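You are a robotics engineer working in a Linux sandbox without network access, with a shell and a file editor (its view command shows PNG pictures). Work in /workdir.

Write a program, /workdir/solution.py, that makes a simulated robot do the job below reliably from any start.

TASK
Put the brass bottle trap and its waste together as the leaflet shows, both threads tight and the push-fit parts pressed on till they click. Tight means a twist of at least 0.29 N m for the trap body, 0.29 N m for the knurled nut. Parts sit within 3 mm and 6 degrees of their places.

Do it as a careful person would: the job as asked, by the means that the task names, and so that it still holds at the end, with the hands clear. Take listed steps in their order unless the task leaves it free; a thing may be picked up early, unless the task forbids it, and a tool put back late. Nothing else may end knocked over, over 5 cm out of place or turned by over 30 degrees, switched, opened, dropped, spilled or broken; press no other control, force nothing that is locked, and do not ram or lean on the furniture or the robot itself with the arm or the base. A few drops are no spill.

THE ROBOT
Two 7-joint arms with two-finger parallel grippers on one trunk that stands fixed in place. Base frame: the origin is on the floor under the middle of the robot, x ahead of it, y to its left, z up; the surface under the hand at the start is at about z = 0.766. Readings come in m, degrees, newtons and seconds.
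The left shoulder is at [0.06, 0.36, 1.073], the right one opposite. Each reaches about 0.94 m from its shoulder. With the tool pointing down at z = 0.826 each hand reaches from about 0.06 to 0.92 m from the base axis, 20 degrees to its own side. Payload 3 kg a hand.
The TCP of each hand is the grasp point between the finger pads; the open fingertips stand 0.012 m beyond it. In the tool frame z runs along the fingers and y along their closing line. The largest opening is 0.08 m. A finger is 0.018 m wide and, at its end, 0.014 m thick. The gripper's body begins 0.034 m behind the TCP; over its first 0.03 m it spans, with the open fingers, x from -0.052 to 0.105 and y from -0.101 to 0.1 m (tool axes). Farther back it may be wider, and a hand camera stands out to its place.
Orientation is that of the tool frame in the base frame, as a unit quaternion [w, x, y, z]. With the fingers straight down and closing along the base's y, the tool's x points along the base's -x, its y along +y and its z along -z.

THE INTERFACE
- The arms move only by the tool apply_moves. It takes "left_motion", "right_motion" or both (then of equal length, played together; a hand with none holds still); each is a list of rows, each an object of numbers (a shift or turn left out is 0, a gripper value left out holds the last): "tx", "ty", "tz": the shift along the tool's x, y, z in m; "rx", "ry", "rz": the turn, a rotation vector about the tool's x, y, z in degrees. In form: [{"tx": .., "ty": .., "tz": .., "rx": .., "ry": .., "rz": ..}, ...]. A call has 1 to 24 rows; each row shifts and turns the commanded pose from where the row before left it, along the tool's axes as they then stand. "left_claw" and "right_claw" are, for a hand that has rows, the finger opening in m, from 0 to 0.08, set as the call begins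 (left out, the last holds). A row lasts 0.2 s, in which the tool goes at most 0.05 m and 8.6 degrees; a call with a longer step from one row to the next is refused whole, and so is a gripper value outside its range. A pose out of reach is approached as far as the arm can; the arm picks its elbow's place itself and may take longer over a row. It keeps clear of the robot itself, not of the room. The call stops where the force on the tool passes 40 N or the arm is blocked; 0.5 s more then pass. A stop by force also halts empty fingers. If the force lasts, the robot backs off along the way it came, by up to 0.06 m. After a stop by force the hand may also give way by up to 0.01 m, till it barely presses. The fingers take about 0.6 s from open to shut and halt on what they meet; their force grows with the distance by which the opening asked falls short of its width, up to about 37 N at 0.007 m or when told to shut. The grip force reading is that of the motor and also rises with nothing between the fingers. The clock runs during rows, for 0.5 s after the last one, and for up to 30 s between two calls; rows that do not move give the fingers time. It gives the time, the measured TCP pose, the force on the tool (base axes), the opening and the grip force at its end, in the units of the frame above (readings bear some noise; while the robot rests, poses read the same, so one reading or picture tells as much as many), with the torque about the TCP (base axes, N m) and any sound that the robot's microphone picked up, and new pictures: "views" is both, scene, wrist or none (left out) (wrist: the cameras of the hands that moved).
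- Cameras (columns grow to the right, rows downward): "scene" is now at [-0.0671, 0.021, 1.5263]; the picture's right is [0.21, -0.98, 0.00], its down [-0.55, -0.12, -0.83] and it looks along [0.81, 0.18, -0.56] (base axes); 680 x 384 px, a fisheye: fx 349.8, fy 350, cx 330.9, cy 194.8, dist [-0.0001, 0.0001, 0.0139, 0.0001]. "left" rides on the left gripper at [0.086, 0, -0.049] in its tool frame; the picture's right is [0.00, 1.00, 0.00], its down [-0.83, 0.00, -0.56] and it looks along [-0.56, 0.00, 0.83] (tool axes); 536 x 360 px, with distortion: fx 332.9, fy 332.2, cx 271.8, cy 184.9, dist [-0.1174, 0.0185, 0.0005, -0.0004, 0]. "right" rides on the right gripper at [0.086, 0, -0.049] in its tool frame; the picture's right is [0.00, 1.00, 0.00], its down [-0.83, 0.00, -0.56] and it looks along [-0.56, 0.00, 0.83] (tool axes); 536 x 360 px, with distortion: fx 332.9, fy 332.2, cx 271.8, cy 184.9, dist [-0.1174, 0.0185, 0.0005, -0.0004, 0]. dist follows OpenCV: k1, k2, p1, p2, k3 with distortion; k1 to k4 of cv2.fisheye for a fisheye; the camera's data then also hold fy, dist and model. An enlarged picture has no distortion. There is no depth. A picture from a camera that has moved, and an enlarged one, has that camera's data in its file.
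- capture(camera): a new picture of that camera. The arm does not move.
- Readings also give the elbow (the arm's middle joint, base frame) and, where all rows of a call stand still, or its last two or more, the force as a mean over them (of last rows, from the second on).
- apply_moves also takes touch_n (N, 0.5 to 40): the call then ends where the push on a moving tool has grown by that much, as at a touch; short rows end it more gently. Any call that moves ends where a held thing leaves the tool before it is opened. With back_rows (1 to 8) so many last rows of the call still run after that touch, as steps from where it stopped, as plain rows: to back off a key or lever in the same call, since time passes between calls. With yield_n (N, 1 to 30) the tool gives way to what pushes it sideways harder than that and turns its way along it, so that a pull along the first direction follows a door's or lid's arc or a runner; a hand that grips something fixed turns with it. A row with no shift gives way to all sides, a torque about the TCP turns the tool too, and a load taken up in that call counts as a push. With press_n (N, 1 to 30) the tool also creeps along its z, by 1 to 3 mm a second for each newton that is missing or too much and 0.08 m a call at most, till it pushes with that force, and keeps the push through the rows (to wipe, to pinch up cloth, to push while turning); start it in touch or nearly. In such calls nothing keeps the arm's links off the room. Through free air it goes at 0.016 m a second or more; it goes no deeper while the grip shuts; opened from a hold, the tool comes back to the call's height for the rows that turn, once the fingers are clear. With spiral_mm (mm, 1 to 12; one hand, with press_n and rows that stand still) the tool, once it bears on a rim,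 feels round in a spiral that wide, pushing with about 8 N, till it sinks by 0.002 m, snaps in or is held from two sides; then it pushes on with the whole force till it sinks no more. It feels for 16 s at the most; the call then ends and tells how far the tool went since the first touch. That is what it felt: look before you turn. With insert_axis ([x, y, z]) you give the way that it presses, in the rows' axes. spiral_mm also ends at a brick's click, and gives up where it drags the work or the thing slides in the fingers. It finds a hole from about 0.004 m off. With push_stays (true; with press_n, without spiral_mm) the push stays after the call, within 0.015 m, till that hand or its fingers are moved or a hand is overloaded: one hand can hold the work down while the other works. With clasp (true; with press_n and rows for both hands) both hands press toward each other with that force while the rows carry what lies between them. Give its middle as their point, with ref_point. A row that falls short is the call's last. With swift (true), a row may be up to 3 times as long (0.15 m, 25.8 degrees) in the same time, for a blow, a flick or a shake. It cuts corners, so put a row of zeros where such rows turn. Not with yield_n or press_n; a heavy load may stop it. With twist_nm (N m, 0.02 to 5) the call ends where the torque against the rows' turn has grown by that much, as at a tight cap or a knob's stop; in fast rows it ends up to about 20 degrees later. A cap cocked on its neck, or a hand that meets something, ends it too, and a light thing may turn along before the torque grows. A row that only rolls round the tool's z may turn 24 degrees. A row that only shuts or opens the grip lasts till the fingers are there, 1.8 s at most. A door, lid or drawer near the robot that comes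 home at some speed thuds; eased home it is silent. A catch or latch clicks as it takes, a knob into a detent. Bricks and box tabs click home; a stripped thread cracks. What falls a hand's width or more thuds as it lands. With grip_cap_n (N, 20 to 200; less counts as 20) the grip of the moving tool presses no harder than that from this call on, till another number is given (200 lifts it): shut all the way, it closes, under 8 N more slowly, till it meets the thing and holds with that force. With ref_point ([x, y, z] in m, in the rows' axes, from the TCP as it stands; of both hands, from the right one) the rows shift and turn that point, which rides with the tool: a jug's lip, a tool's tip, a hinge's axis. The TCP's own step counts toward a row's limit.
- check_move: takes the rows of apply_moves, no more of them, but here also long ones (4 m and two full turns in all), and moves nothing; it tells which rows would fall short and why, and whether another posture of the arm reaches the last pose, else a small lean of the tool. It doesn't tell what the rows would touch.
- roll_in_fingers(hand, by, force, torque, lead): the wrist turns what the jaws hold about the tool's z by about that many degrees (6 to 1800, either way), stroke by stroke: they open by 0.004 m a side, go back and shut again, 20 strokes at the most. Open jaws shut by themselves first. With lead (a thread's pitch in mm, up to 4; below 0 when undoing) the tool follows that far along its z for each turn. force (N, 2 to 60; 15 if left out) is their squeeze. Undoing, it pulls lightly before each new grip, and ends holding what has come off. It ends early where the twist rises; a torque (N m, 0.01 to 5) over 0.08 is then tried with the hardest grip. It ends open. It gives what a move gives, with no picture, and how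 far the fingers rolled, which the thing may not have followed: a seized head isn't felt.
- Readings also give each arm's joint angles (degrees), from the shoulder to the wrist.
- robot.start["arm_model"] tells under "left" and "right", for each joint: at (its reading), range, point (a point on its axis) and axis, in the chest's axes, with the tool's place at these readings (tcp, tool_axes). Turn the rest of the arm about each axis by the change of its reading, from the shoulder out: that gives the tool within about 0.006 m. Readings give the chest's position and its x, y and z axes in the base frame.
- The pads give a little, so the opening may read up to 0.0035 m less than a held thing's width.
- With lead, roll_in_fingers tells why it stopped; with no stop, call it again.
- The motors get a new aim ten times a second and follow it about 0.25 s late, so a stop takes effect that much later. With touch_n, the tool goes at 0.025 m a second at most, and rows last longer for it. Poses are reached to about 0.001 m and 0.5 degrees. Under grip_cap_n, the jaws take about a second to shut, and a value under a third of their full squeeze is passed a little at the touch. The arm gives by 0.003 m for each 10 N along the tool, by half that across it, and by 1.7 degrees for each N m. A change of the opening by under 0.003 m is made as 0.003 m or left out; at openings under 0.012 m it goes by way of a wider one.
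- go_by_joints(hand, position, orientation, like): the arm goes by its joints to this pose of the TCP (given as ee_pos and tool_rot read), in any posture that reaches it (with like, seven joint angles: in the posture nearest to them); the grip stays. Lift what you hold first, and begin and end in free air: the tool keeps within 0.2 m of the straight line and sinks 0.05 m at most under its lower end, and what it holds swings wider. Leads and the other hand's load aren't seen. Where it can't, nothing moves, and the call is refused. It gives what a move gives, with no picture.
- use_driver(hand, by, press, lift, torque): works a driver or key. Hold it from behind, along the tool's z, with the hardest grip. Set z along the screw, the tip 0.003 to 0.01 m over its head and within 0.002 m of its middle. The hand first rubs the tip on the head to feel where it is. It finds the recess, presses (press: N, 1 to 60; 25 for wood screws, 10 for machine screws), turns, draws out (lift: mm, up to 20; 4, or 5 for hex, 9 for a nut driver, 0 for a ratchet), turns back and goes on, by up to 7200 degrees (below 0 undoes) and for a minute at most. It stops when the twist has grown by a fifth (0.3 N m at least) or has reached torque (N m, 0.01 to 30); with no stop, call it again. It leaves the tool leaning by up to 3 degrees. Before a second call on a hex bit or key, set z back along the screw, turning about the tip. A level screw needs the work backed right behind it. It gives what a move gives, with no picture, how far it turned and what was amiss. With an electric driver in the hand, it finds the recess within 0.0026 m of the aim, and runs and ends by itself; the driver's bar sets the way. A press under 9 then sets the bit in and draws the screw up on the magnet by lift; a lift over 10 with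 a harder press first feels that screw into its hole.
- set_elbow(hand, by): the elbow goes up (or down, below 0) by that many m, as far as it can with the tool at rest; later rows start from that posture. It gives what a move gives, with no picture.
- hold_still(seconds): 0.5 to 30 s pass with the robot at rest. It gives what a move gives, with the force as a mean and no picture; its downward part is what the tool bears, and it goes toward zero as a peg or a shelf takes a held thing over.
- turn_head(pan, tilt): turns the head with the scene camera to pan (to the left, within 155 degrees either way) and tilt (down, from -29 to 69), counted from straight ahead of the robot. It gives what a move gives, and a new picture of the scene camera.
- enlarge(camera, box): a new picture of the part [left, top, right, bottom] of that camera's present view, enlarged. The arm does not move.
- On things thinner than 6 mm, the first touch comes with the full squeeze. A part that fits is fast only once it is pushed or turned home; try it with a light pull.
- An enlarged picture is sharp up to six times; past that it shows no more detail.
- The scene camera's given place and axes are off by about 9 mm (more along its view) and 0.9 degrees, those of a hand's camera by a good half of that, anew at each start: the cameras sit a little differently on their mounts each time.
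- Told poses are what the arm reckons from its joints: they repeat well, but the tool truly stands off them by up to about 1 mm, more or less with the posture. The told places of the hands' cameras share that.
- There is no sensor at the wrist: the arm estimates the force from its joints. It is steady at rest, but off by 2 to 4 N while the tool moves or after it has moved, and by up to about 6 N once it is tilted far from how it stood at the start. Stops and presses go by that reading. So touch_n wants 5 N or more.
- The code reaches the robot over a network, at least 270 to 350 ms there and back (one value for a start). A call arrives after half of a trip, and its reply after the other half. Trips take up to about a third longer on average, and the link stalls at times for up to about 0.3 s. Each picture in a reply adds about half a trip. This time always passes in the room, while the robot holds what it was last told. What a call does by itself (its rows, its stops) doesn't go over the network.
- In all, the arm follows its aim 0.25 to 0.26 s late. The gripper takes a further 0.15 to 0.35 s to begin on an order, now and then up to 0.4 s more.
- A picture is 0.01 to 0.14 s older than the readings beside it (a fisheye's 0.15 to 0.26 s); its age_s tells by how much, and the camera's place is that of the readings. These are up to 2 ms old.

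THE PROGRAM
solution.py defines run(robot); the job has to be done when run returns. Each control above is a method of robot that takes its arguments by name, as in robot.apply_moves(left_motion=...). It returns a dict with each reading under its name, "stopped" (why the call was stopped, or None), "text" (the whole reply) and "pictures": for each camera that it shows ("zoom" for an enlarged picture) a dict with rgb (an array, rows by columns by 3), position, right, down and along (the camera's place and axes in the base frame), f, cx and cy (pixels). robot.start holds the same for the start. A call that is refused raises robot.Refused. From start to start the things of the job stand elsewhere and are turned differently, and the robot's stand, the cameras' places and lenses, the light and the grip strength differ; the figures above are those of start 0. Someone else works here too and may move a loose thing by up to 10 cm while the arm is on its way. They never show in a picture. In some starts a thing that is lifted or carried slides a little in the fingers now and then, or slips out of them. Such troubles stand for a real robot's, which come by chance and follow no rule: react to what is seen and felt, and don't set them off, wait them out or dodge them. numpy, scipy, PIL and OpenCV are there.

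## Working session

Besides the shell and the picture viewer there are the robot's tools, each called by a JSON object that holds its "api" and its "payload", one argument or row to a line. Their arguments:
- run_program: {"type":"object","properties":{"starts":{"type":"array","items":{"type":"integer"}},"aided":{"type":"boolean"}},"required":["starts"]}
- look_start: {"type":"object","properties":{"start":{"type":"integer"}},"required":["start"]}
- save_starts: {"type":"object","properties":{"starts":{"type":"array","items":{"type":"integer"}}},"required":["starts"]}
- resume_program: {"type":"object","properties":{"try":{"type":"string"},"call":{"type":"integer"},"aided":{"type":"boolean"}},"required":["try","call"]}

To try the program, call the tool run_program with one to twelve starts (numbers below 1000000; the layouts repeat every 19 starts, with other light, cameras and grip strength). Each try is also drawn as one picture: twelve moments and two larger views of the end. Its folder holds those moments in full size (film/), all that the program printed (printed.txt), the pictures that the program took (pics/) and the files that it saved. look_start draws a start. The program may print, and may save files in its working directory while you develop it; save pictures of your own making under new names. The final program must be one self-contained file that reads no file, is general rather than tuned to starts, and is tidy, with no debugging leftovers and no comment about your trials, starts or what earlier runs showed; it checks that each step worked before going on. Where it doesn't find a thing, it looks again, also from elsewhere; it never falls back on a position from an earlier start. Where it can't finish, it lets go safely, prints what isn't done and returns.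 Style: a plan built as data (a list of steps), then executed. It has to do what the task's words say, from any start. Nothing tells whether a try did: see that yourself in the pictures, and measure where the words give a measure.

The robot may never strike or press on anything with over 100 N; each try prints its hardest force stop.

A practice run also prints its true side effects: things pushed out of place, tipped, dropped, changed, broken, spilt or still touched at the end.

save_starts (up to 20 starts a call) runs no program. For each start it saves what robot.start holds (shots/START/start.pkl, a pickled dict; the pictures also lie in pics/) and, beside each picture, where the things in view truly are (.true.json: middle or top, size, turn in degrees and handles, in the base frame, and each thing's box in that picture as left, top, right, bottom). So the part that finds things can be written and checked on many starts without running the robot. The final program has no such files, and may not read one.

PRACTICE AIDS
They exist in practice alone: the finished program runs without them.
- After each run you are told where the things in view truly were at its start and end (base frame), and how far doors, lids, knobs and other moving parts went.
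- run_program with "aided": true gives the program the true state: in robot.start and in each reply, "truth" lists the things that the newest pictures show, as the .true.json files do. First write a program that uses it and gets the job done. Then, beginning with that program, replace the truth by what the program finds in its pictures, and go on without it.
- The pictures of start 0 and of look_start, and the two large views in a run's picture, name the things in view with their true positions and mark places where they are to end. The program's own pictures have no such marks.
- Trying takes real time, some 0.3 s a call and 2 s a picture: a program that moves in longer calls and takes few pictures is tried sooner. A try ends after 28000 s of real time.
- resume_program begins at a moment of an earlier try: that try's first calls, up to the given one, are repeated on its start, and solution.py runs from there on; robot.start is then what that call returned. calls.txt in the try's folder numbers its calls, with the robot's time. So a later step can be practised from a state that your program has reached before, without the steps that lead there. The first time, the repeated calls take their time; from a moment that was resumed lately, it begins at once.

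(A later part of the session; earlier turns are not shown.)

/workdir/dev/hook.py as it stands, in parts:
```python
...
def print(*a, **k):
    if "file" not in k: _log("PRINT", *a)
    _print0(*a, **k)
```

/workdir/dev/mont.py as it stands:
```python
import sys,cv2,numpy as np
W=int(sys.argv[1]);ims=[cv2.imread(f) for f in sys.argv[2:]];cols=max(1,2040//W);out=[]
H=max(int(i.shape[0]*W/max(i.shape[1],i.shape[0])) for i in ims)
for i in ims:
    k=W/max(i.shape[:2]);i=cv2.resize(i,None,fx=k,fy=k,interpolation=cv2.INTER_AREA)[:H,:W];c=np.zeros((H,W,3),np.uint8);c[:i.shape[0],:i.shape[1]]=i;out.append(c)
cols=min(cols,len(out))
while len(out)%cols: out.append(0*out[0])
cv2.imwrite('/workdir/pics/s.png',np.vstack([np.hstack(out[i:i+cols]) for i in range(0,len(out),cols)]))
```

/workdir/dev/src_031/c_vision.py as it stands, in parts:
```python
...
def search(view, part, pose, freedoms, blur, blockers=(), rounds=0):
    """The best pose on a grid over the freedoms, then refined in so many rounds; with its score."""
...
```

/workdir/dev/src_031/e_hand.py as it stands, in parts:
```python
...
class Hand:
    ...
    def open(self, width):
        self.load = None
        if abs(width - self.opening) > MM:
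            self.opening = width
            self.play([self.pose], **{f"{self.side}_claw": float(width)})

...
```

View /workdir/pics/s.png

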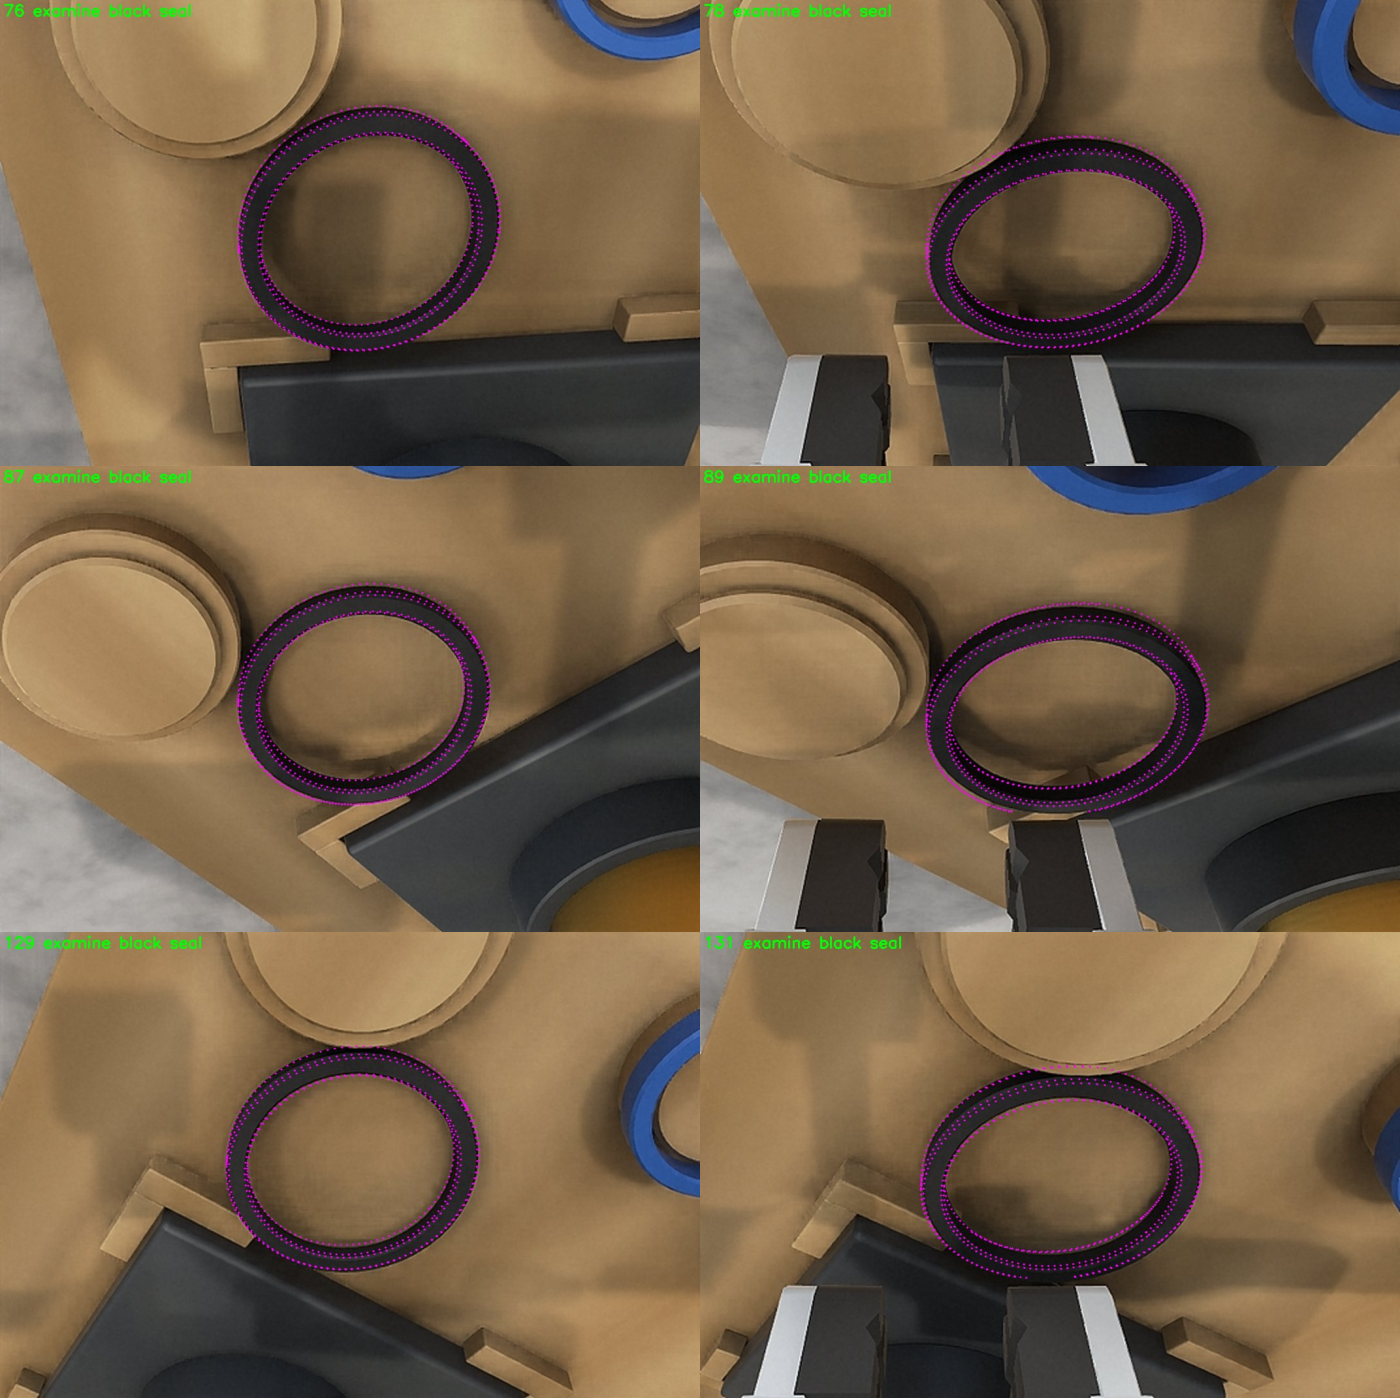

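```bash
cd /workdir; dev/sm.sh 031_start221 0 130; echo; awk '$1>=46 && $1<=108' runs/031_start221/log.txt | cut -c1-200 | grep -v SURVEY | grep -v go_by; cat dev/t_exam.py dev/kk.py
```

```text
[0 t0 c1] bottle: 
[4 t7 c10] bottle's place: 
[29 t73 c20] parts: 
[36 t79 c87] black seal: E.77 E.76 <<48 it slipped out of the fingers>> E.78 E.76 E.75 <<63 the fingers met something on their way down>> E.76 E.73 <<72 the fingers met something on their way down>> E.77 E.74 <<81 the fingers met something on their way down>> E.79 E.78 <<92 the fingers shut to 0.4 mm>> E.80 E.81 L.62(0.4) LU.68(2.2,2d) L.59(0.5) I.65(l12.6,h75.4) L.63(0.6) PRESS 11.499999999999954 L.60(0.3) I.71(l12.1,h76.3) L.64(0.5) PRESS 12.299999999999976 L.65(0.6) I.71(l0.0,h66.0) 
[126 t274 c123] trap body: E.52 
  46   126     apply l 4 {'touch_n': 7} [614.8 237.3 798. ] y-30.1 l0.2 F [1.1, 0.6, 1.6] M [-0.07, 0.16, 0.17] w19.2 q [ 16  30  -3 122   3  28 -20] stopped in row 4 (left hand): the force on the too
  47   129     apply l 1 {'grip_cap_n': 20, '_claw': 0.0} [615.3 237.7 798.3] y-30.1 l0.1 F [1.7, 2.8, 0.6] M [-0.09, 0.09, 0.13] w4.8 q [ 16  30  -3 122   3  28 -20]  
  48   130     apply l 3  [614.4 236.5 826.6] y-29.7 l0.1 F [0.1, -0.2, -0.7] M [-0.14, 0.16, 0.13] w0.0 q [ 16  26  -3 123   3  31 -19] stopped in row 3 (left hand): the held thing left the tool; the
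  48   130 PRINT Trying to put the black seal on the bottle: it slipped out of the fingers
  49   132     apply l 1 {'_claw': 0.01} [614.5 236.5 826.8] y-29.7 l0.1 F [0.1, -0.3, -0.3] M [-0.15, 0.14, 0.12] w10.0 q [ 16  26  -3 123   3  31 -19]  
  50   134     apply l 3 {'touch_n': 12} [613.5 236.8 876.8] y-29.8 l0.1 F [-1.5, -1.8, -1.2] M [-0.05, -0.15, -0.1] w10.0 q [ 16  20  -3 124   2  37 -19]  
  52   139     apply l 1 {'_claw': 0.0189} [605.4 247.6 877.7] y-65.0 l0.1 F [-0.5, -1.1, 0.3] M [0.02, 0.07, 0.01] w19.0 q [ 10  18   2 126  -1  36 -53]  
  53   139 EXAMINE black seal 0.58 0.78 mid [617.57 260.84 785.  ] lean 16.2 head 0.8 foot 782.6 
  55   143 EXAMINE black seal 0.76 0.76 mid [617.12 260.55 785.  ] lean 16.2 head 2.6 foot 782.6 
  56   145     apply l 2  [586.4 253.6 820.1] y-62.1 l15.9 F [-2.1, 1.0, 0.8] M [-0.01, -0.21, 0.3] w19.0 q [  3  23   8 139   0   3 -53]  
  57   145 EXAMINE black seal 0.74 0.75 mid [617.16 260.79 785.  ] lean 16.2 head 4.7 foot 782.6 
  58   147     apply l 1  [586.3 252.7 819.8] y-59.8 l16.4 F [-2.4, 1.6, 0.1] M [-0.18, -0.09, 0.11] w19.0 q [  5  23   6 139   0   2 -51]  
  59   150     apply l 7 {'touch_n': 7} [593.8 250.8 795.8] y-59.8 l16.4 F [-2.1, 0.8, 1.8] M [-0.06, -0.11, 0.05] w19.0 q [  6  27   5 137   0   0 -50] stopped in row 7 (left hand): the force on the 
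  60   151     apply l 1 {'touch_n': 7} [593.8 250.8 795.8] y-59.8 l16.4 F [-2.2, 0.8, 1.8] M [-0.06, -0.12, 0.05] w19.0 q [  6  27   5 137   0   0 -50]  
  61   152     apply l 6 {'touch_n': 7} [593.7 251.1 795.8] y-59.8 l16.4 F [-2.2, 1.1, 1.9] M [0.03, -0.09, 0.07] w19.0 q [  6  27   4 137   0   0 -50] stopped in row 3 (left hand): the force on the t
  62   154     apply l 6 {'touch_n': 7} [593.8 250.8 795.7] y-59.6 l16.6 F [-2.4, 0.2, 3.0] M [0.04, -0.06, 0.03] w18.9 q [  7  27   4 137  -1   0 -50] stopped in row 4 (left hand): the force on the t
  63   155     apply l 1  [586.3 252.7 819.7] y-59.8 l16.4 F [-1.3, -0.1, 0.6] M [-0.06, -0.16, -0.23] w19.0 q [  6  23   5 140   0   2 -50]  
  63   155 PRINT Trying to put the black seal on the bottle: the fingers met something on their way down
  65   159 EXAMINE black seal 0.75 0.76 mid [617.87 260.57 785.  ] lean 16.2 head 8.4 foot 782.6 
  66   161     apply l 2  [610.  240.2 823.9] y6.8 l16.2 F [0.1, -0.8, -0.2] M [0.11, 0.05, 0.31] w19.0 q [ 12  24   1 134   2   5  18]  
  67   161 EXAMINE black seal 0.73 0.67 mid [616.74 259.71 785.  ] lean 16.2 head 11.2 foot 782.6 
  68   163     apply l 1  [610.3 238.7 824.9] y9.6 l16.3 F [-0.5, -1.3, -0.9] M [0.11, 0.04, 0.26] w19.0 q [ 14  24  -2 134   3   5  21]  
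  69   165     apply l 6 {'touch_n': 7} [617.4 237.1 802.5] y9.6 l16.3 F [-0.6, 0.7, 0.1] M [-0.19, 0.04, 0.19] w19.0 q [ 14  28  -1 132   3   3  21]  
  70   166     apply l 6 {'touch_n': 7} [617.1 236.9 802.2] y9.6 l16.3 F [-1.1, 0.0, 1.3] M [-0.19, 0.1, 0.24] w18.9 q [ 14  28  -1 132   3   3  21] stopped in row 4 (left hand): the force on the tool
  71   168     apply l 6 {'touch_n': 7} [617.  236.9 802.3] y9.6 l16.3 F [-1.4, -0.2, 0.8] M [-0.14, -0.04, 0.2] w19.0 q [ 14  28  -1 132   3   3  21] stopped in row 4 (left hand): the force on the to
  72   169     apply l 1  [609.3 238.8 823.5] y9.6 l16.3 F [0.6, 0.8, -0.4] M [-0.19, -0.04, 0.18] w19.0 q [ 15  24  -2 135   3   5  21]  
  72   169 PRINT Trying to put the black seal on the bottle: the fingers met something on their way down
  74   172 EXAMINE black seal 0.76 0.77 mid [617.36 260.46 785.  ] lean 16.2 head 10.4 foot 782.6 
  75   175     apply l 2  [596.9 241.5 819.9] y-24.9 l16.2 F [-1.7, -1.3, -1.5] M [0.16, -0.17, 0.29] w19.0 q [ 14  24  -1 137   2   3 -15]  
  76   175 EXAMINE black seal 0.71 0.74 mid [616.32 260.23 785.  ] lean 16.2 head 8.7 foot 782.6 
  77   177     apply l 1  [596.  241.  820.2] y-26.4 l16.3 F [-1.6, -1.3, -0.6] M [0.3, -0.19, 0.24] w19.0 q [ 13  24   0 137   2   3 -16]  
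  78   179     apply l 6 {'touch_n': 7} [602.8 240.  798.6] y-26.5 l16.3 F [-2.4, -0.3, 1.1] M [-0.06, -0.13, 0.41] w18.9 q [ 13  28   0 135   2   1 -16]  
  79   181     apply l 6 {'touch_n': 7} [602.5 240.1 798.5] y-26.4 l16.3 F [-2.4, 0.1, 0.4] M [-0.08, -0.19, 0.38] w19.0 q [ 13  28   0 135   2   1 -16] stopped in row 4 (left hand): the force on the 
  80   182     apply l 6 {'touch_n': 7} [602.4 240.1 798.4] y-26.4 l16.3 F [-2.4, -0.4, 0.6] M [-0.05, -0.26, 0.29] w18.9 q [ 13  28   0 135   2   1 -16] stopped in row 4 (left hand): the force on the
  81   183     apply l 1  [595.  241.2 819.5] y-26.5 l16.3 F [-2.1, -0.2, -1.0] M [0.05, -0.19, 0.11] w19.0 q [ 13  24   0 137   2   3 -16]  
  81   183 PRINT Trying to put the black seal on the bottle: the fingers met something on their way down
  83   188 EXAMINE black seal 0.79 0.79 mid [617.97 261.11 785.  ] lean 16.2 head 8.5 foot 782.6 
  84   190     apply l 2  [625.7 249.9 828.1] y52.0 l15.9 F [-1.1, 0.2, 3.1] M [-0.18, -0.03, 0.15] w19.0 q [ 15  25  -3 132  11   7  55]  
  85   190 EXAMINE black seal 0.77 0.78 mid [617.92 260.09 785.  ] lean 16.2 head 7.7 foot 782.6 
  86   192     apply l 1  [625.4 247.9 828.2] y51.3 l16.1 F [-0.2, 0.3, 2.4] M [-0.13, 0.11, 0.05] w19.0 q [ 15  25  -2 132  11   7  54]  
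  87   194     apply l 6 {'touch_n': 7} [632.3 247.  805.8] y51.3 l16.0 F [-1.5, -0.8, 1.2] M [-0.04, -0.11, 0.24] w19.0 q [ 14  29  -1 129  12   6  54]  
  88   196     apply l 6 {'touch_n': 7} [632.5 246.7 804.6] y51.3 l16.0 F [-1.3, -0.3, 1.2] M [-0.04, -0.15, 0.16] w19.0 q [ 14  29  -1 129  12   5  54] stopped in row 5 (left hand): the force on the 
  89   197     apply l 5 {'touch_n': 7} [632.3 246.8 804.6] y51.3 l16.0 F [-1.7, 0.1, 2.7] M [-0.12, -0.1, 0.16] w19.0 q [ 14  29  -1 129  12   5  54] stopped in row 4 (left hand): the force on the to
  90   199     apply l 1 {'grip_cap_n': 20, '_claw': 0.0} [632.3 246.8 804.6] y51.3 l16.0 F [-0.7, 0.0, 1.1] M [-0.12, -0.16, 0.14] w0.4 q [ 14  29  -1 129  12   5  54]  
  91   201     apply l 1 {'_claw': 0.0189} [632.3 246.8 804.6] y51.3 l16.0 F [-0.6, -0.1, 1.0] M [-0.11, -0.15, 0.16] w18.4 q [ 14  29  -1 129  12   5  54]  
  92   202     apply l 1  [625.6 248.7 826.8] y51.3 l16.0 F [-0.5, 0.4, -1.0] M [-0.11, -0.13, 0.18] w18.4 q [ 15  25  -2 132  11   7  54]  
  92   202 PRINT Trying to put the black seal on the bottle: the fingers shut to 0.4 mm
  94   205 EXAMINE black seal 0.75 0.80 mid [618.49 259.57 785.  ] lean 16.2 head 12.3 foot 782.6 
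  95   207     apply l 2  [631.  261.9 828.1] y92.0 l16.4 F [-0.2, 0.2, 2.2] M [0.15, 0.2, 0.37] w18.4 q [ 23  26 -10 131  23   8  83]  
  96   207 EXAMINE black seal 0.76 0.81 mid [618.65 259.08 785.  ] lean 16.2 head 18.4 foot 782.6 
  97   209     apply l 1  [630.6 263.  828.3] y98.0 l16.4 F [-0.4, 1.5, 2.5] M [-0.22, 0.0, 0.31] w18.4 q [ 28  27 -14 131  24   8  90]  
  98   211     apply l 6 {'touch_n': 7} [637.7 262.6 806.4] y97.9 l16.5 F [-0.2, 0.2, 1.1] M [-0.06, 0.03, 0.4] w18.4 q [ 25  30 -12 128  25   6  89]  
  99   213     apply l 6 {'touch_n': 7} [637.4 262.4 804.6] y97.9 l16.3 F [-0.6, 0.5, 2.2] M [-0.06, 0.01, 0.37] w18.4 q [ 25  31 -12 128  25   6  89] stopped in row 5 (left hand): the force on the to
 100   215     apply l 5 {'touch_n': 7} [637.2 262.4 804.6] y97.9 l16.3 F [-0.4, 0.3, 2.3] M [-0.02, 0.03, 0.35] w18.4 q [ 25  31 -12 128  25   6  89] stopped in row 4 (left hand): the force on the to
 101   217     apply l 1 {'grip_cap_n': 20, '_claw': 0.0} [637.2 262.5 804.5] y97.9 l16.3 F [-0.1, 0.3, 1.6] M [-0.05, -0.02, 0.35] w4.8 q [ 25  31 -12 128  25   6  89]  
 102   219     apply l 3  [637.7 262.3 834.3] y97.9 l16.3 F [0.4, 2.6, 1.1] M [-0.28, 0.04, -0.05] w4.9 q [ 28  27 -16 129  23  10  91]  
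 103   221     apply l 3  [637.1 261.8 934.8] y97.9 l16.3 F [-0.3, 1.2, 1.9] M [-0.15, -0.02, -0.04] w4.9 q [ 38  14 -28 131  11  21 100]  
 105   226     apply l 1  [666.1 105.2 909.2] y-40.2 l0.1 F [0.8, 1.5, 1.6] M [-0.33, 0.05, 0.32] w4.9 q [ 34  30 -12 102   8  49 -22]  
 106   226 LOCATE bottle 0.62 kit [681.43 122.62 774.7 ] moved [-0.34 -0.4 ] fine [0. 0.] 
 106   226 LINEUP black seal 0.67 0.51 0.68 in-hand change [-2.16 -1.6   0.78] foot [-2.08 -1.55  0.78] [ 1.06 -1.68  0.02] mid [679.21 121.61 896.46] lean 2.1 head -120.2 foot 894.0 
 107   229     apply l 3  [668.7 106.8 876.3] y-40.1 l1.9 F [0.3, -0.2, 1.3] M [-0.04, 0.01, 0.49] w4.9 q [ 32  34 -11 101  10  48 -24]  
 108   232     apply l 8 {'touch_n': 6} [668.7 106.6 871.9] y-40.1 l1.9 F [-1.7, 0.8, 5.7] M [0.1, 0.12, 0.47] w4.9 q [ 32  34 -10 101  10  47 -24]  
from kk import *
import sys,time
cv2.setNumThreads(1)
class H:
    def __init__(s,st,v): s.st=st;s.v=v
    def solids(s): return [(a,s.st['tool']@p) for a,p in fingers(s.st['width'])]
    def look(s,*a): return s.v
ims=[]
for f in sorted(sum([glob.glob('/workdir/runs/%s_examine.pkl'%a) for a in sys.argv[1].split(',')],[])):
    d=load(f);part=PARTS[d['part']];v=d['view'];t=truth(d,part);st=d['state']
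    if not hasattr(v,'grey'): continue
    if len(sys.argv)>2 and sys.argv[2] not in ('all','show') and not any(n in part.name for n in sys.argv[2].split(',')): continue
    b=Fitter.__new__(Fitter);b.room=Room(st['kit']);b.room.fitted={PARTS[a]:T for a,T in st['fitted'].items()};b.room.loose={PARTS[a]:T for a,T in st['loose'].items()};b.hand=H(st,v);b.misses=[]
    b.fallen={part} if 'fallen' in sys.argv else set()
    g=b.room.loose[part];sc=[]
    def ff(*a,**k):
        h=fit(*a,**k);sc.append(h);return h
    S.fit=ff;t0=time.time();T=b.examine(part)
    P=lambda T:None if T is None else '%s l%.0f'%((part.middle(T)*1e3).round(1),lean_of(T))
    print(f[14:-12],part.name[:6],'%.1fs'%(time.time()-t0),'guess',P(g),'->',P(T),'was',P(d['result']),'TRUE',t and (t['centre'],t['tilt']),'%.2f'%max(h[0] for h in sc),flush=True)
    if 'v' in sys.argv:
        for h in sc: print('     %.2f'%h[0],P(h[1]))
    if 'show' in sys.argv: ims.append(draw(v,[(part,g if T is None else T,b.room.stack())],2))
if ims: show(ims,1400)
"""load kept views with the current source"""
import sys,pickle,glob,numpy as np,cv2,types
src=''.join(open(f).read() for f in sorted(glob.glob('/workdir/src/[a-i]_*.py')))
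S=types.ModuleType('S');sys.modules['S']=S;exec(compile(src,'S','exec'),S.__dict__)
globals().update({k:v for k,v in S.__dict__.items() if not k.startswith('__')})
np.set_printoptions(precision=2,suppress=True,linewidth=200)
PARTS={p.name:p for p in [BOTTLE]+LOOSE_PARTS}
NAMES={"bottle":"trap bottle","flange":"waste flange","dome":"waste dome"}
def load(f):
    d=pickle.load(open(f,'rb'));v=View.__new__(View);v.__dict__.update(d['view']);d['view']=v;return d
def truth(d,part):
    for t in d['truth'] or []:
        if t['name']==NAMES.get(part.name,part.name): return t
def draw(view,items,k=3,crop=None):
    im=cv2.resize(view.rgb,None,fx=k,fy=k,interpolation=cv2.INTER_CUBIC);us=[]
    for (part,T,bl),c in zip(items,[(255,0,255),(0,255,0),(0,255,255)]*3):
        u=view.project(outline(view,part,T,bl,4)[0]);us.append(u)
        for p in u: cv2.circle(im,(int((k*p[0]+(k-1)/2)*8),int((k*p[1]+(k-1)/2)*8)),8,c,-1,cv2.LINE_AA,shift=3)
    if crop is not None:
        lo=np.maximum(us[0].min(0)*k-crop,0).astype(int);hi=(us[0].max(0)*k+crop).astype(int);im=im[lo[1]:hi[1],lo[0]:hi[0]]
    return im
def show(ims,W=1000):
    for i,im in enumerate(ims): cv2.imwrite('/tmp/_m%d.png'%i,im[...,::-1])
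    import subprocess;subprocess.run(['python3','/workdir/dev/mont.py',str(W)]+['/tmp/_m%d.png'%i for i in range(len(ims))])
```

```bash
cd /workdir; grep -H "slipped" runs/02[3-9]*/printed.txt runs/03*/printed.txt | sed 's/printed.txt:Trying to//' | cut -c1-120; cat dev/drop.py; python3 dev/t_exam.py '031_start228/k0*,031_start221/k00[5-9]*' black fallen v 2>&1 | cut -c1-170 | head -70
```

```text
runs/023_start5/ put the black seal on the bottle: it slipped out of the fingers
runs/023_start6/ put the black seal on the bottle: it slipped out of the fingers
runs/023_start6/ put the black seal on the bottle: it slipped out of the fingers
runs/023_start6/ put the black seal on the bottle: it slipped out of the fingers
runs/023_start6/ put the black seal on the bottle: it slipped out of the fingers
runs/023_start6/ put the black seal on the bottle: it slipped out of the fingers
runs/023_start8/ put the black seal on the bottle: it slipped out of the fingers
runs/023_start9/ put the black seal on the bottle: it slipped out of the fingers
runs/024_start1/ put the blue washer on the inlet tube: it slipped out of the fingers
runs/024_start1/ put the white seal on the waste body: it slipped out of the fingers
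runs/024_start11/ put the blue washer on the inlet tube: it slipped out of the fingers
runs/024_start11/ put the white seal on the waste body: it slipped out of the fingers
runs/024_start11/ put the white seal on the waste body: it slipped out of the fingers
runs/024_start14/ put the blue washer on the inlet tube: it slipped out of the fingers
runs/024_start20/ put the white seal on the waste body: it slipped out of the fingers
runs/024_start4/ put the blue washer on the inlet tube: it slipped out of the fingers
runs/025_start203/ put the knurled nut on the inlet tube: it slipped out of the fingers
runs/025_start204/ put the knurled nut on the inlet tube: it slipped out of the fingers
runs/026_start207/ put the inlet tube on the trap body: it slipped out of the fingers
runs/026_start212/ put the flange on the waste body till it clicks: it slipped out of the fingers
runs/029_start218/ put the dome on the hair catcher till it clicks: it slipped out of the fingers
runs/031_start221/ put the black seal on the bottle: it slipped out of the fingers
runs/031_start222/ put the trap body on the bottle: it slipped out of the fingers
runs/031_start222/ put the knurled nut on the inlet tube: it slipped out of the fingers
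runs/031_start222/ put the white seal on the waste body: it slipped out of the fingers
runs/031_start228/ put the black seal on the bottle: it slipped out of the fingers
# ================================================================ development: injected drops
import os as _os
_seed = int(abs(hash(_os.getcwd()))) % 2**31
try: _seed = int(_os.getcwd().split("start")[-1])
except Exception: pass
_rng = np.random.default_rng(_seed)
TRIES = 9
_DROPS = {WASHER: 1, WHITE_SEAL: 2}
_MODES = ["carry", "carry", "carry", "hover", "off"]
_UNTIL = None
_LIMIT = 2000
_line0 = Fitter.line_up
def _line(s, step):
    part, hand, room = step.part, s.hand, s.room
    if _DROPS.get(part, 0) <= 0: return _line0(s, step)
    _DROPS[part] -= 1; mode = _rng.choice(_MODES)
    if mode == "off":
        heading = _line0(s, step); a = _rng.uniform(0, 6.28); off = _rng.uniform(1.5, 3.5) * MM * np.array([np.cos(a), np.sin(a), 0])
        hand.load = part, inverse(hand.pose) @ shift(off) @ hand.pose @ hand.load[1]; _log("PRINT DEV off-centre", off * 1e3); return heading
    o = s.choose(s.placings(step, hand.load[1]), opening_for(part, 10), room.fitted, [hand]); start = hand.pose[:3, 3].copy()
    share = 0 if mode == "hover" else _rng.uniform(0.05, 0.8)
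    way = (start - o.path[0][:3, 3]) * [1, 1, 0]
    s.travel(o)
    if share: hand.glide(shift(way * share) @ hand.pose)
    v = -unit(way) * _rng.uniform(0, 0.012) * (share > .2)
    _log("PRINT DEV drop", mode, "%.2f" % share, "at", (hand.pose @ hand.load[1])[:3, 3] - room.kit[:3, 3])
    hand.load = None
    hand.play([shift(v * i) @ hand.pose for i in (1, 2, 3)], **{hand.side + "_claw": float(hand.grasped + 0.012)})
    hand.play([hand.pose] * 2)
    hand.play([hand.pose], **{hand.side + "_claw": 0.0})
    raise Trouble("it slipped out of the fingers")
Fitter.line_up = _line
031_start221/k0053 black  0.4s guess [626.3 257.7 785.2] l0 -> [617.6 260.8 785. ] l16 was [617.6 260.8 785. ] l16 TRUE None 0.78
     0.58 [616.4 261.7 785.2] l0
     0.78 [617.6 260.8 785. ] l16
031_start221/k0055 black  0.4s guess [617.6 260.8 785. ] l16 -> [617.1 260.5 785. ] l16 was [617.1 260.5 785. ] l16 TRUE None 0.76
     0.76 [617.1 260.5 785. ] l16
     0.76 [616.5 260.9 785.6] l16
031_start221/k0057 black  0.5s guess [617.1 260.5 785. ] l16 -> [617.2 260.8 785. ] l16 was [617.2 260.8 785. ] l16 TRUE None 0.75
     0.74 [617.2 260.8 785. ] l16
     0.75 [617.  260.9 784.9] l16
031_start221/k0065 black  0.4s guess [617.2 260.8 785. ] l16 -> [617.9 260.6 785. ] l16 was [617.9 260.6 785. ] l16 TRUE None 0.76
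     0.75 [617.9 260.6 785. ] l16
     0.76 [617.8 260.6 784.8] l18
031_start221/k0067 black  0.4s guess [617.9 260.6 785. ] l16 -> [616.7 259.7 785. ] l16 was [616.7 259.7 785. ] l16 TRUE None 0.73
     0.73 [616.7 259.7 785. ] l16
     0.67 [616.4 259.4 783.7] l21
031_start221/k0074 black  0.3s guess [616.7 259.7 785. ] l16 -> [617.4 260.5 785. ] l16 was [617.4 260.5 785. ] l16 TRUE None 0.77
     0.76 [617.4 260.5 785. ] l16
     0.77 [616.9 260.5 785.4] l17
031_start221/k0076 black  0.4s guess [617.4 260.5 785. ] l16 -> [616.3 260.2 785. ] l16 was [616.3 260.2 785. ] l16 TRUE None 0.74
     0.71 [616.3 260.2 785. ] l16
     0.74 [617.5 260.1 784.4] l18
031_start221/k0083 black  0.4s guess [616.3 260.2 785. ] l16 -> [618.  261.1 785. ] l16 was [618.  261.1 785. ] l16 TRUE None 0.79
     0.79 [618.  261.1 785. ] l16
     0.79 [617.6 260.7 785.7] l17
031_start221/k0085 black  0.4s guess [618.  261.1 785. ] l16 -> [617.9 260.1 785. ] l16 was [617.9 260.1 785. ] l16 TRUE None 0.78
     0.77 [617.9 260.1 785. ] l16
     0.78 [617.6 259.6 785.5] l17
031_start221/k0094 black  0.4s guess [617.9 260.1 785. ] l16 -> [618.5 259.6 785. ] l16 was [618.5 259.6 785. ] l16 TRUE None 0.80
     0.75 [618.5 259.6 785. ] l16
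     0.80 [618.4 259.  786.2] l15
031_start221/k0096 black  0.4s guess [618.5 259.6 785. ] l16 -> [618.6 259.1 785. ] l16 was [618.6 259.1 785. ] l16 TRUE None 0.81
     0.76 [618.6 259.1 785. ] l16
     0.81 [618.8 258.3 785.9] l14
031_start228/k0039 black  0.4s guess [525.9 258.8 785.8] l0 -> [529.  260.2 785.8] l0 was [529.  260.2 785.8] l0 TRUE None 0.78
     0.77 [529.  260.2 785.8] l0
     0.78 [528.2 260.4 786.6] l0
031_start228/k0041 black  0.4s guess [529.  260.2 785.8] l0 -> [528.9 260.2 785.8] l0 was [528.9 260.2 785.8] l0 TRUE None 0.77
     0.74 [528.9 260.2 785.8] l0
     0.77 [528.6 260.3 786.3] l0
031_start228/k0066 black  2.7s guess [515.2 119.9 797. ] l50 -> None was None TRUE None 0.60
     0.18 [514.4 120.6 797. ] l50
     0.20 [510.2 119.9 797.7] l38
     0.51 [523.9 107.9 801.9] l80
     0.49 [523.8 159.8 801.9] l80
     0.25 [548.4 134.8 811.7] l80
     0.19 [548.3 137.4 811.7] l80
     0.33 [521.4 130.8 811.7] l80
     0.48 [524.  107.9 801.9] l80
     0.60 [525.8  96.5 776.2] l84
     0.46 [526.1 157.4 801.9] l80
     0.55 [524.9 159.1 803.1] l83
     0.46 [523.  129.  811.7] l80
     0.52 [523.3 126.3 803. ] l84
031_start228/k0076 black  0.4s guess [557.4 212.1 777.8] l0 -> [558.5 214.4 783. ] l8 was [558.5 214.4 783. ] l8 TRUE None 0.76
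     0.60 [558.6 212.9 777.8] l0
     0.76 [558.5 214.4 783. ] l8
031_start228/k0078 black  0.5s guess [558.5 214.4 783. ] l8 -> [558.7 215.8 783. ] l8 was [558.7 215.8 783. ] l8 TRUE None 0.72
     0.68 [558.7 215.8 783. ] l8
     0.72 [558.9 214.5 781.9] l8
031_start228/k0087 black  0.3s guess [558.7 215.8 783. ] l8 -> [558.3 214.9 783. ] l8 was [558.3 214.9 783. ] l8 TRUE None 0.76
     0.76 [558.3 214.9 783. ] l8
     0.68 [556.6 209.3 775.2] l14
031_start228/k0089 black  0.5s guess [558.3 214.9 783. ] l8 -> [559.  215.7 783. ] l8 was [559.  215.7 783. ] l8 TRUE None 0.77
     0.64 [559.  215.7 783. ] l8
     0.77 [558.3 214.8 782.3] l8
031_start228/k0097 black  0.4s guess [559.  215.7 783. ] l8 -> [557.5 214.7 783. ] l8 was [557.5 214.7 783. ] l8 TRUE None 0.76
     0.76 [557.5 214.7 783. ] l8
     0.65 [557.3 214.6 780.9] l2
031_start228/k0099 black  0.5s guess [557.5 214.7 783. ] l8 -> [558.  216.3 783. ] l8 was [558.  216.3 783. ] l8 TRUE None 0.72
     0.63 [558.  216.3 783. ] l8
```

```bash
cd /workdir; for r in runs/029_start21[3-9] runs/031_start22[1-7]; do echo -n "$(basename $r) "; dev/sm.sh $(basename $r) | grep "inlet tube:" | cut -c1-220; done; python3 - <<'E'
import re,glob
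for f in sorted(glob.glob('/workdir/runs/029_start21[3-9]/log.txt')+glob.glob('/workdir/runs/031_start22[1-7]/log.txt')):
    L=open(f).read().split('\n')
    for i,l in enumerate(L):
        if 'LINEUP inlet' in l:
            print(f[14:26], l[18:230].replace('inlet tube ',''))
            j=i
            while not re.search(r' (apply|go_by) ',L[j]): j-=1
            print('      ',re.sub(r'F \[.*\] w','w',L[j])[:130])
E
```

```text
029_start213 [136 t310 c107] inlet tube: E.79 E.75 L.64(1.3) LU.71(4.6,3d) L.63(0.5) I.76(l0.0,h93.0) 
029_start214 [119 t294 c121] inlet tube: E.77 E.76 L.58(1.2) LU.67(2.9,1d) SPIRAL L.57(0.7) I.75(l0.0,h93.0) 
029_start215 [110 t269 c116] inlet tube: E.78 E.78 L.63(1.4) LU.73(1.0,1d) L.61(0.1) I.74(l0.0,h93.0) 
029_start216 [113 t274 c118] inlet tube: E.78 E.78 L.64(1.2) LU.62(3.0,3d) L.58(0.2) I.74(l0.0,h93.0) 
029_start217 [108 t268 c145] inlet tube: E.80 E.77 L.63(1.5) LU.70(1.9,2d) L.62(0.5) I.76(l0.0,h93.0) 
029_start218 [123 t304 c123] inlet tube: E.78 E.75 L.63(1.0) LU.75(1.2,1d) L.61(0.1) I.76(l0.0,h93.0) 
029_start219 [111 t269 c113] inlet tube: E.77 E.77 L.60(1.1) LU.64(3.5,1d) SPIRAL L.56(0.7) I.75(l0.0,h93.0) 
031_start221 [204 t440 c147] inlet tube: E.77 E.77 L.61(1.8) LU.60(4.2,4d) SPIRAL L.52(0.5) I.71(l6.4,h115.8) L.49(3.7) PRESS 26.499999999999854 L.51(0.9) I.70(l3.5,h109.1) L.54(3.1) PRESS 0.19999999999986606 L.58(0.3) I.67(l0.0,h93.
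031_start222 [141 t325 c117] inlet tube: E.76 E.75 L.57(1.0) LU.60(3.8,3d) SPIRAL L.55(0.7) I.75(l0.0,h93.0) 
031_start223 [114 t275 c149] inlet tube: E.77 E.75 L.59(0.6) LU.54(4.7,3d) SPIRAL L.55(1.0) I.65(l0.0,h93.0) 
031_start224 [125 t299 c112] inlet tube: E.77 E.75 L.61(1.7) LU.58(3.5,3d) SPIRAL L.59(0.3) I.73(l0.0,h93.0) 
031_start225 [119 t284 c105] inlet tube: E.78 E.76 L.59(1.0) LU.56(6.5,2d) SPIRAL L.58(0.5) I.75(l0.0,h93.0) 
031_start226 [118 t272 c110] inlet tube: E.78 E.76 L.64(1.7) LU.66(2.1,2d) L.58(0.2) I.70(l0.0,h93.0) 
031_start227 [124 t307 c111] inlet tube: E.81 E.76 L.63(1.2) LU.67(4.8,3d) SPIRAL L.65(0.4) LU.75(0.9,2d) L.61(0.3) I.78(l0.0,h93.0) 
029_start213 0.60 0.71 0.70 in-hand change [ 2.95 -4.56 -3.52] foot [ 0.72 -1.98 -3.4 ] [ 2.69  2.33 -0.14] mid [584.99  69.51 997.68] lean 3.7 head 19.2 foot 942.8 
        150   342     apply l 3  [ 582.2   74.1 1046.2] y-55.7 l14.9 w31.7 q [  1   4  26 122   8  42 -34]  
029_start214 0.62 0.52 0.67 in-hand change [ 2.93 -2.18 -0.  ] foot [ 3.33 -3.17  0.01] [-1.03 -0.42 -0.06] mid [ 686.41   24.56 1000.9 ] lean 1.0 head 20.2 foot 945.9 
        132   327     go_by l 0  [ 683.6   26.7 1045.9] y-49.7 l14.9 w31.3 q [ 21  22   7  96   4  48 -25]  
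029_start215 0.73 0.70 0.73 in-hand change [ 0.65 -1.04 -0.  ] foot [1.06 0.25 0.02] [ 1.35 -0.43  0.32] mid [ 683.2   125.99 1002.6 ] lean 1.4 head 30.5 foot 947.6 
        120   295     go_by l 0  [ 682.7  127.  1047.6] y-44.8 l14.8 w31.7 q [ 15  15   4 106   8  46 -30]  
029_start216 0.62 0.56 0.53 in-hand change [ 0.86 -2.99  0.01] foot [-0.94 -0.05  0.12] [ 3.05  1.89 -0.09] mid [ 583.51   19.29 1002.31] lean 3.7 head 19.6 foot 947.4 
        126   306     go_by l 0  [ 582.7   22.2 1047.3] y-65.3 l14.9 w31.5 q [  1  10  32 116   4  44 -37]  
029_start217 0.70 0.63 0.49 in-hand change [ 0.26 -1.85  0.  ] foot [-0.63  0.14  0.05] [2.08 0.93 0.15] mid [ 632.08   73.33 1002.5 ] lean 2.4 head 29.9 foot 947.6 
        121   298     go_by l 0  [ 631.9   75.1 1047.5] y-50.2 l14.9 w31.8 q [ 19  10   7 113   7  44 -29]  
029_start218 0.75 0.57 0.73 in-hand change [-0.69 -1.24 -0.  ] foot [-0.92 -0.47  0.  ] [0.81 0.23 0.12] mid [ 681.35   71.08 1001.6 ] lean 0.8 head 39.2 foot 946.6 
        136   339     go_by l 0  [ 682.2   72.4 1046.6] y-40.9 l14.9 w31.8 q [ 19  18   5 102   4  46 -19]  
029_start219 0.58 0.41 0.64 in-hand change [ 3.49 -3.29  0.  ] foot [ 4.05 -4.72  0.03] [-1.48 -0.58  0.04] mid [ 590.54   71.84 1002.8 ] lean 1.7 head 0.9 foot 947.8 
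        125   301     apply l 3  [ 587.    75.2 1047.8] y-74.2 l15.1 w31.8 q [ 15   5  11 118  14  47 -57]  
031_start221 0.60 0.36 0.48 in-hand change [-0.63 -4.18 -0.  ] foot [-1.02 -0.49  0.12] [3.84 0.4  0.06] mid [ 681.35  118.39 1001.3 ] lean 3.8 head -10.1 foot 946.4 
        219   472     apply l 3  [ 681.9  122.6 1046.3] y-85.2 l15.0 w31.7 q [ 39  20 -24  99  26  60 -81]  
031_start222 0.59 0.56 0.60 in-hand change [-0.4  -3.75 -0.  ] foot [-2.39 -6.69  0.11] [-3.07  2.07 -0.26] mid [ 583.36   22.34 1002.  ] lean 3.7 head -39.4 foot 947.1 
        157   358     apply l 3  [ 583.9   26.  1047. ] y-109.2 l14.9 w31.3 q [ 18  13  12 107  14  59 -87]  
031_start223 0.50 0.52 0.54 in-hand change [-2.45 -4.72  0.01] foot [-3.81 -8.    0.14] [-3.42  1.41 -0.17] mid [ 629.11   71.29 1003.11] lean 3.9 head -29.6 foot 948.2 
        130   307     apply l 3  [ 631.5   76.2 1048.1] y-104.5 l15.2 w31.7 q [ 28  16  -6 102  19  61 -91]  
031_start224 0.58 0.58 0.57 in-hand change [ 1.19 -3.45  0.  ] foot [ 2.49 -6.1   0.08] [-2.76 -1.35  0.04] mid [ 685.31   68.56 1002.1 ] lean 3.1 head 10.1 foot 947.2 
        140   333     apply l 2  [ 684.3   72.1 1047.1] y-64.9 l15.0 w31.8 q [ 35  20 -14  98  19  52 -53]  
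031_start225 0.56 0.33 0.41 in-hand change [ 1.   -6.51  0.  ] foot [ 0.57 -8.54  0.04] [-2.12  0.45 -0.11] mid [ 586.3    19.95 1002.7 ] lean 2.2 head -19.4 foot 947.7 
        135   320     apply l 3  [ 585.3   26.5 1047.7] y-94.3 l15.0 w31.7 q [ 23  11   7 110  15  54 -73]  
031_start226 0.66 0.53 0.54 in-hand change [-1.35 -2.06 -0.  ] foot [-0.41 -0.36  0.03] [ 1.76 -0.98  0.18] mid [ 631.24   73.07 1001.9 ] lean 2.0 head -29.4 foot 946.9 
        134   306     apply l 3  [ 632.5   75.2 1046.9] y-104.6 l15.1 w31.7 q [ 30  16  -8 102  20  61 -92]  
031_start227 0.61 0.60 0.67 in-hand change [ 3.45 -4.75 -0.01] foot [ 4.55 -7.94  0.08] [-3.32 -1.15 -0.06] mid [ 688.99   69.16 1001.59] lean 3.3 head 10.0 foot 946.7 
        139   341     apply l 3  [ 685.7   73.8 1046.6] y-64.9 l14.8 w31.8 q [ 35  21 -14  98  19  52 -53]  
031_start227 0.75 0.71 0.75 in-hand change [-0.93 -0.14 -0.17] foot [-3.04  2.2  -0.07] [2.44 2.2  0.04] mid [ 685.41   72.6  1001.78] lean 3.3 head 29.7 foot 946.9 
        149   374     go_by l 0  [ 683.3   73.9 1047.2] y-45.3 l11.5 w31.8 q [ 32  20 -10  99   9  51 -27]  
```

```bash
cd /workdir; python3 dev/mont.py 680 $(grep -H "LINEUP inlet" runs/031_start22[1-7]/log.txt runs/029_start21[58]/log.txt | awk '{split($1,a,"log.txt"); n=$2; if (a[2]!=":") {n=substr(a[2],2)}; printf "%sv%04d_lineup.jpg\n", a[1], n}' | head -9)
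```

```text
(no output)
```

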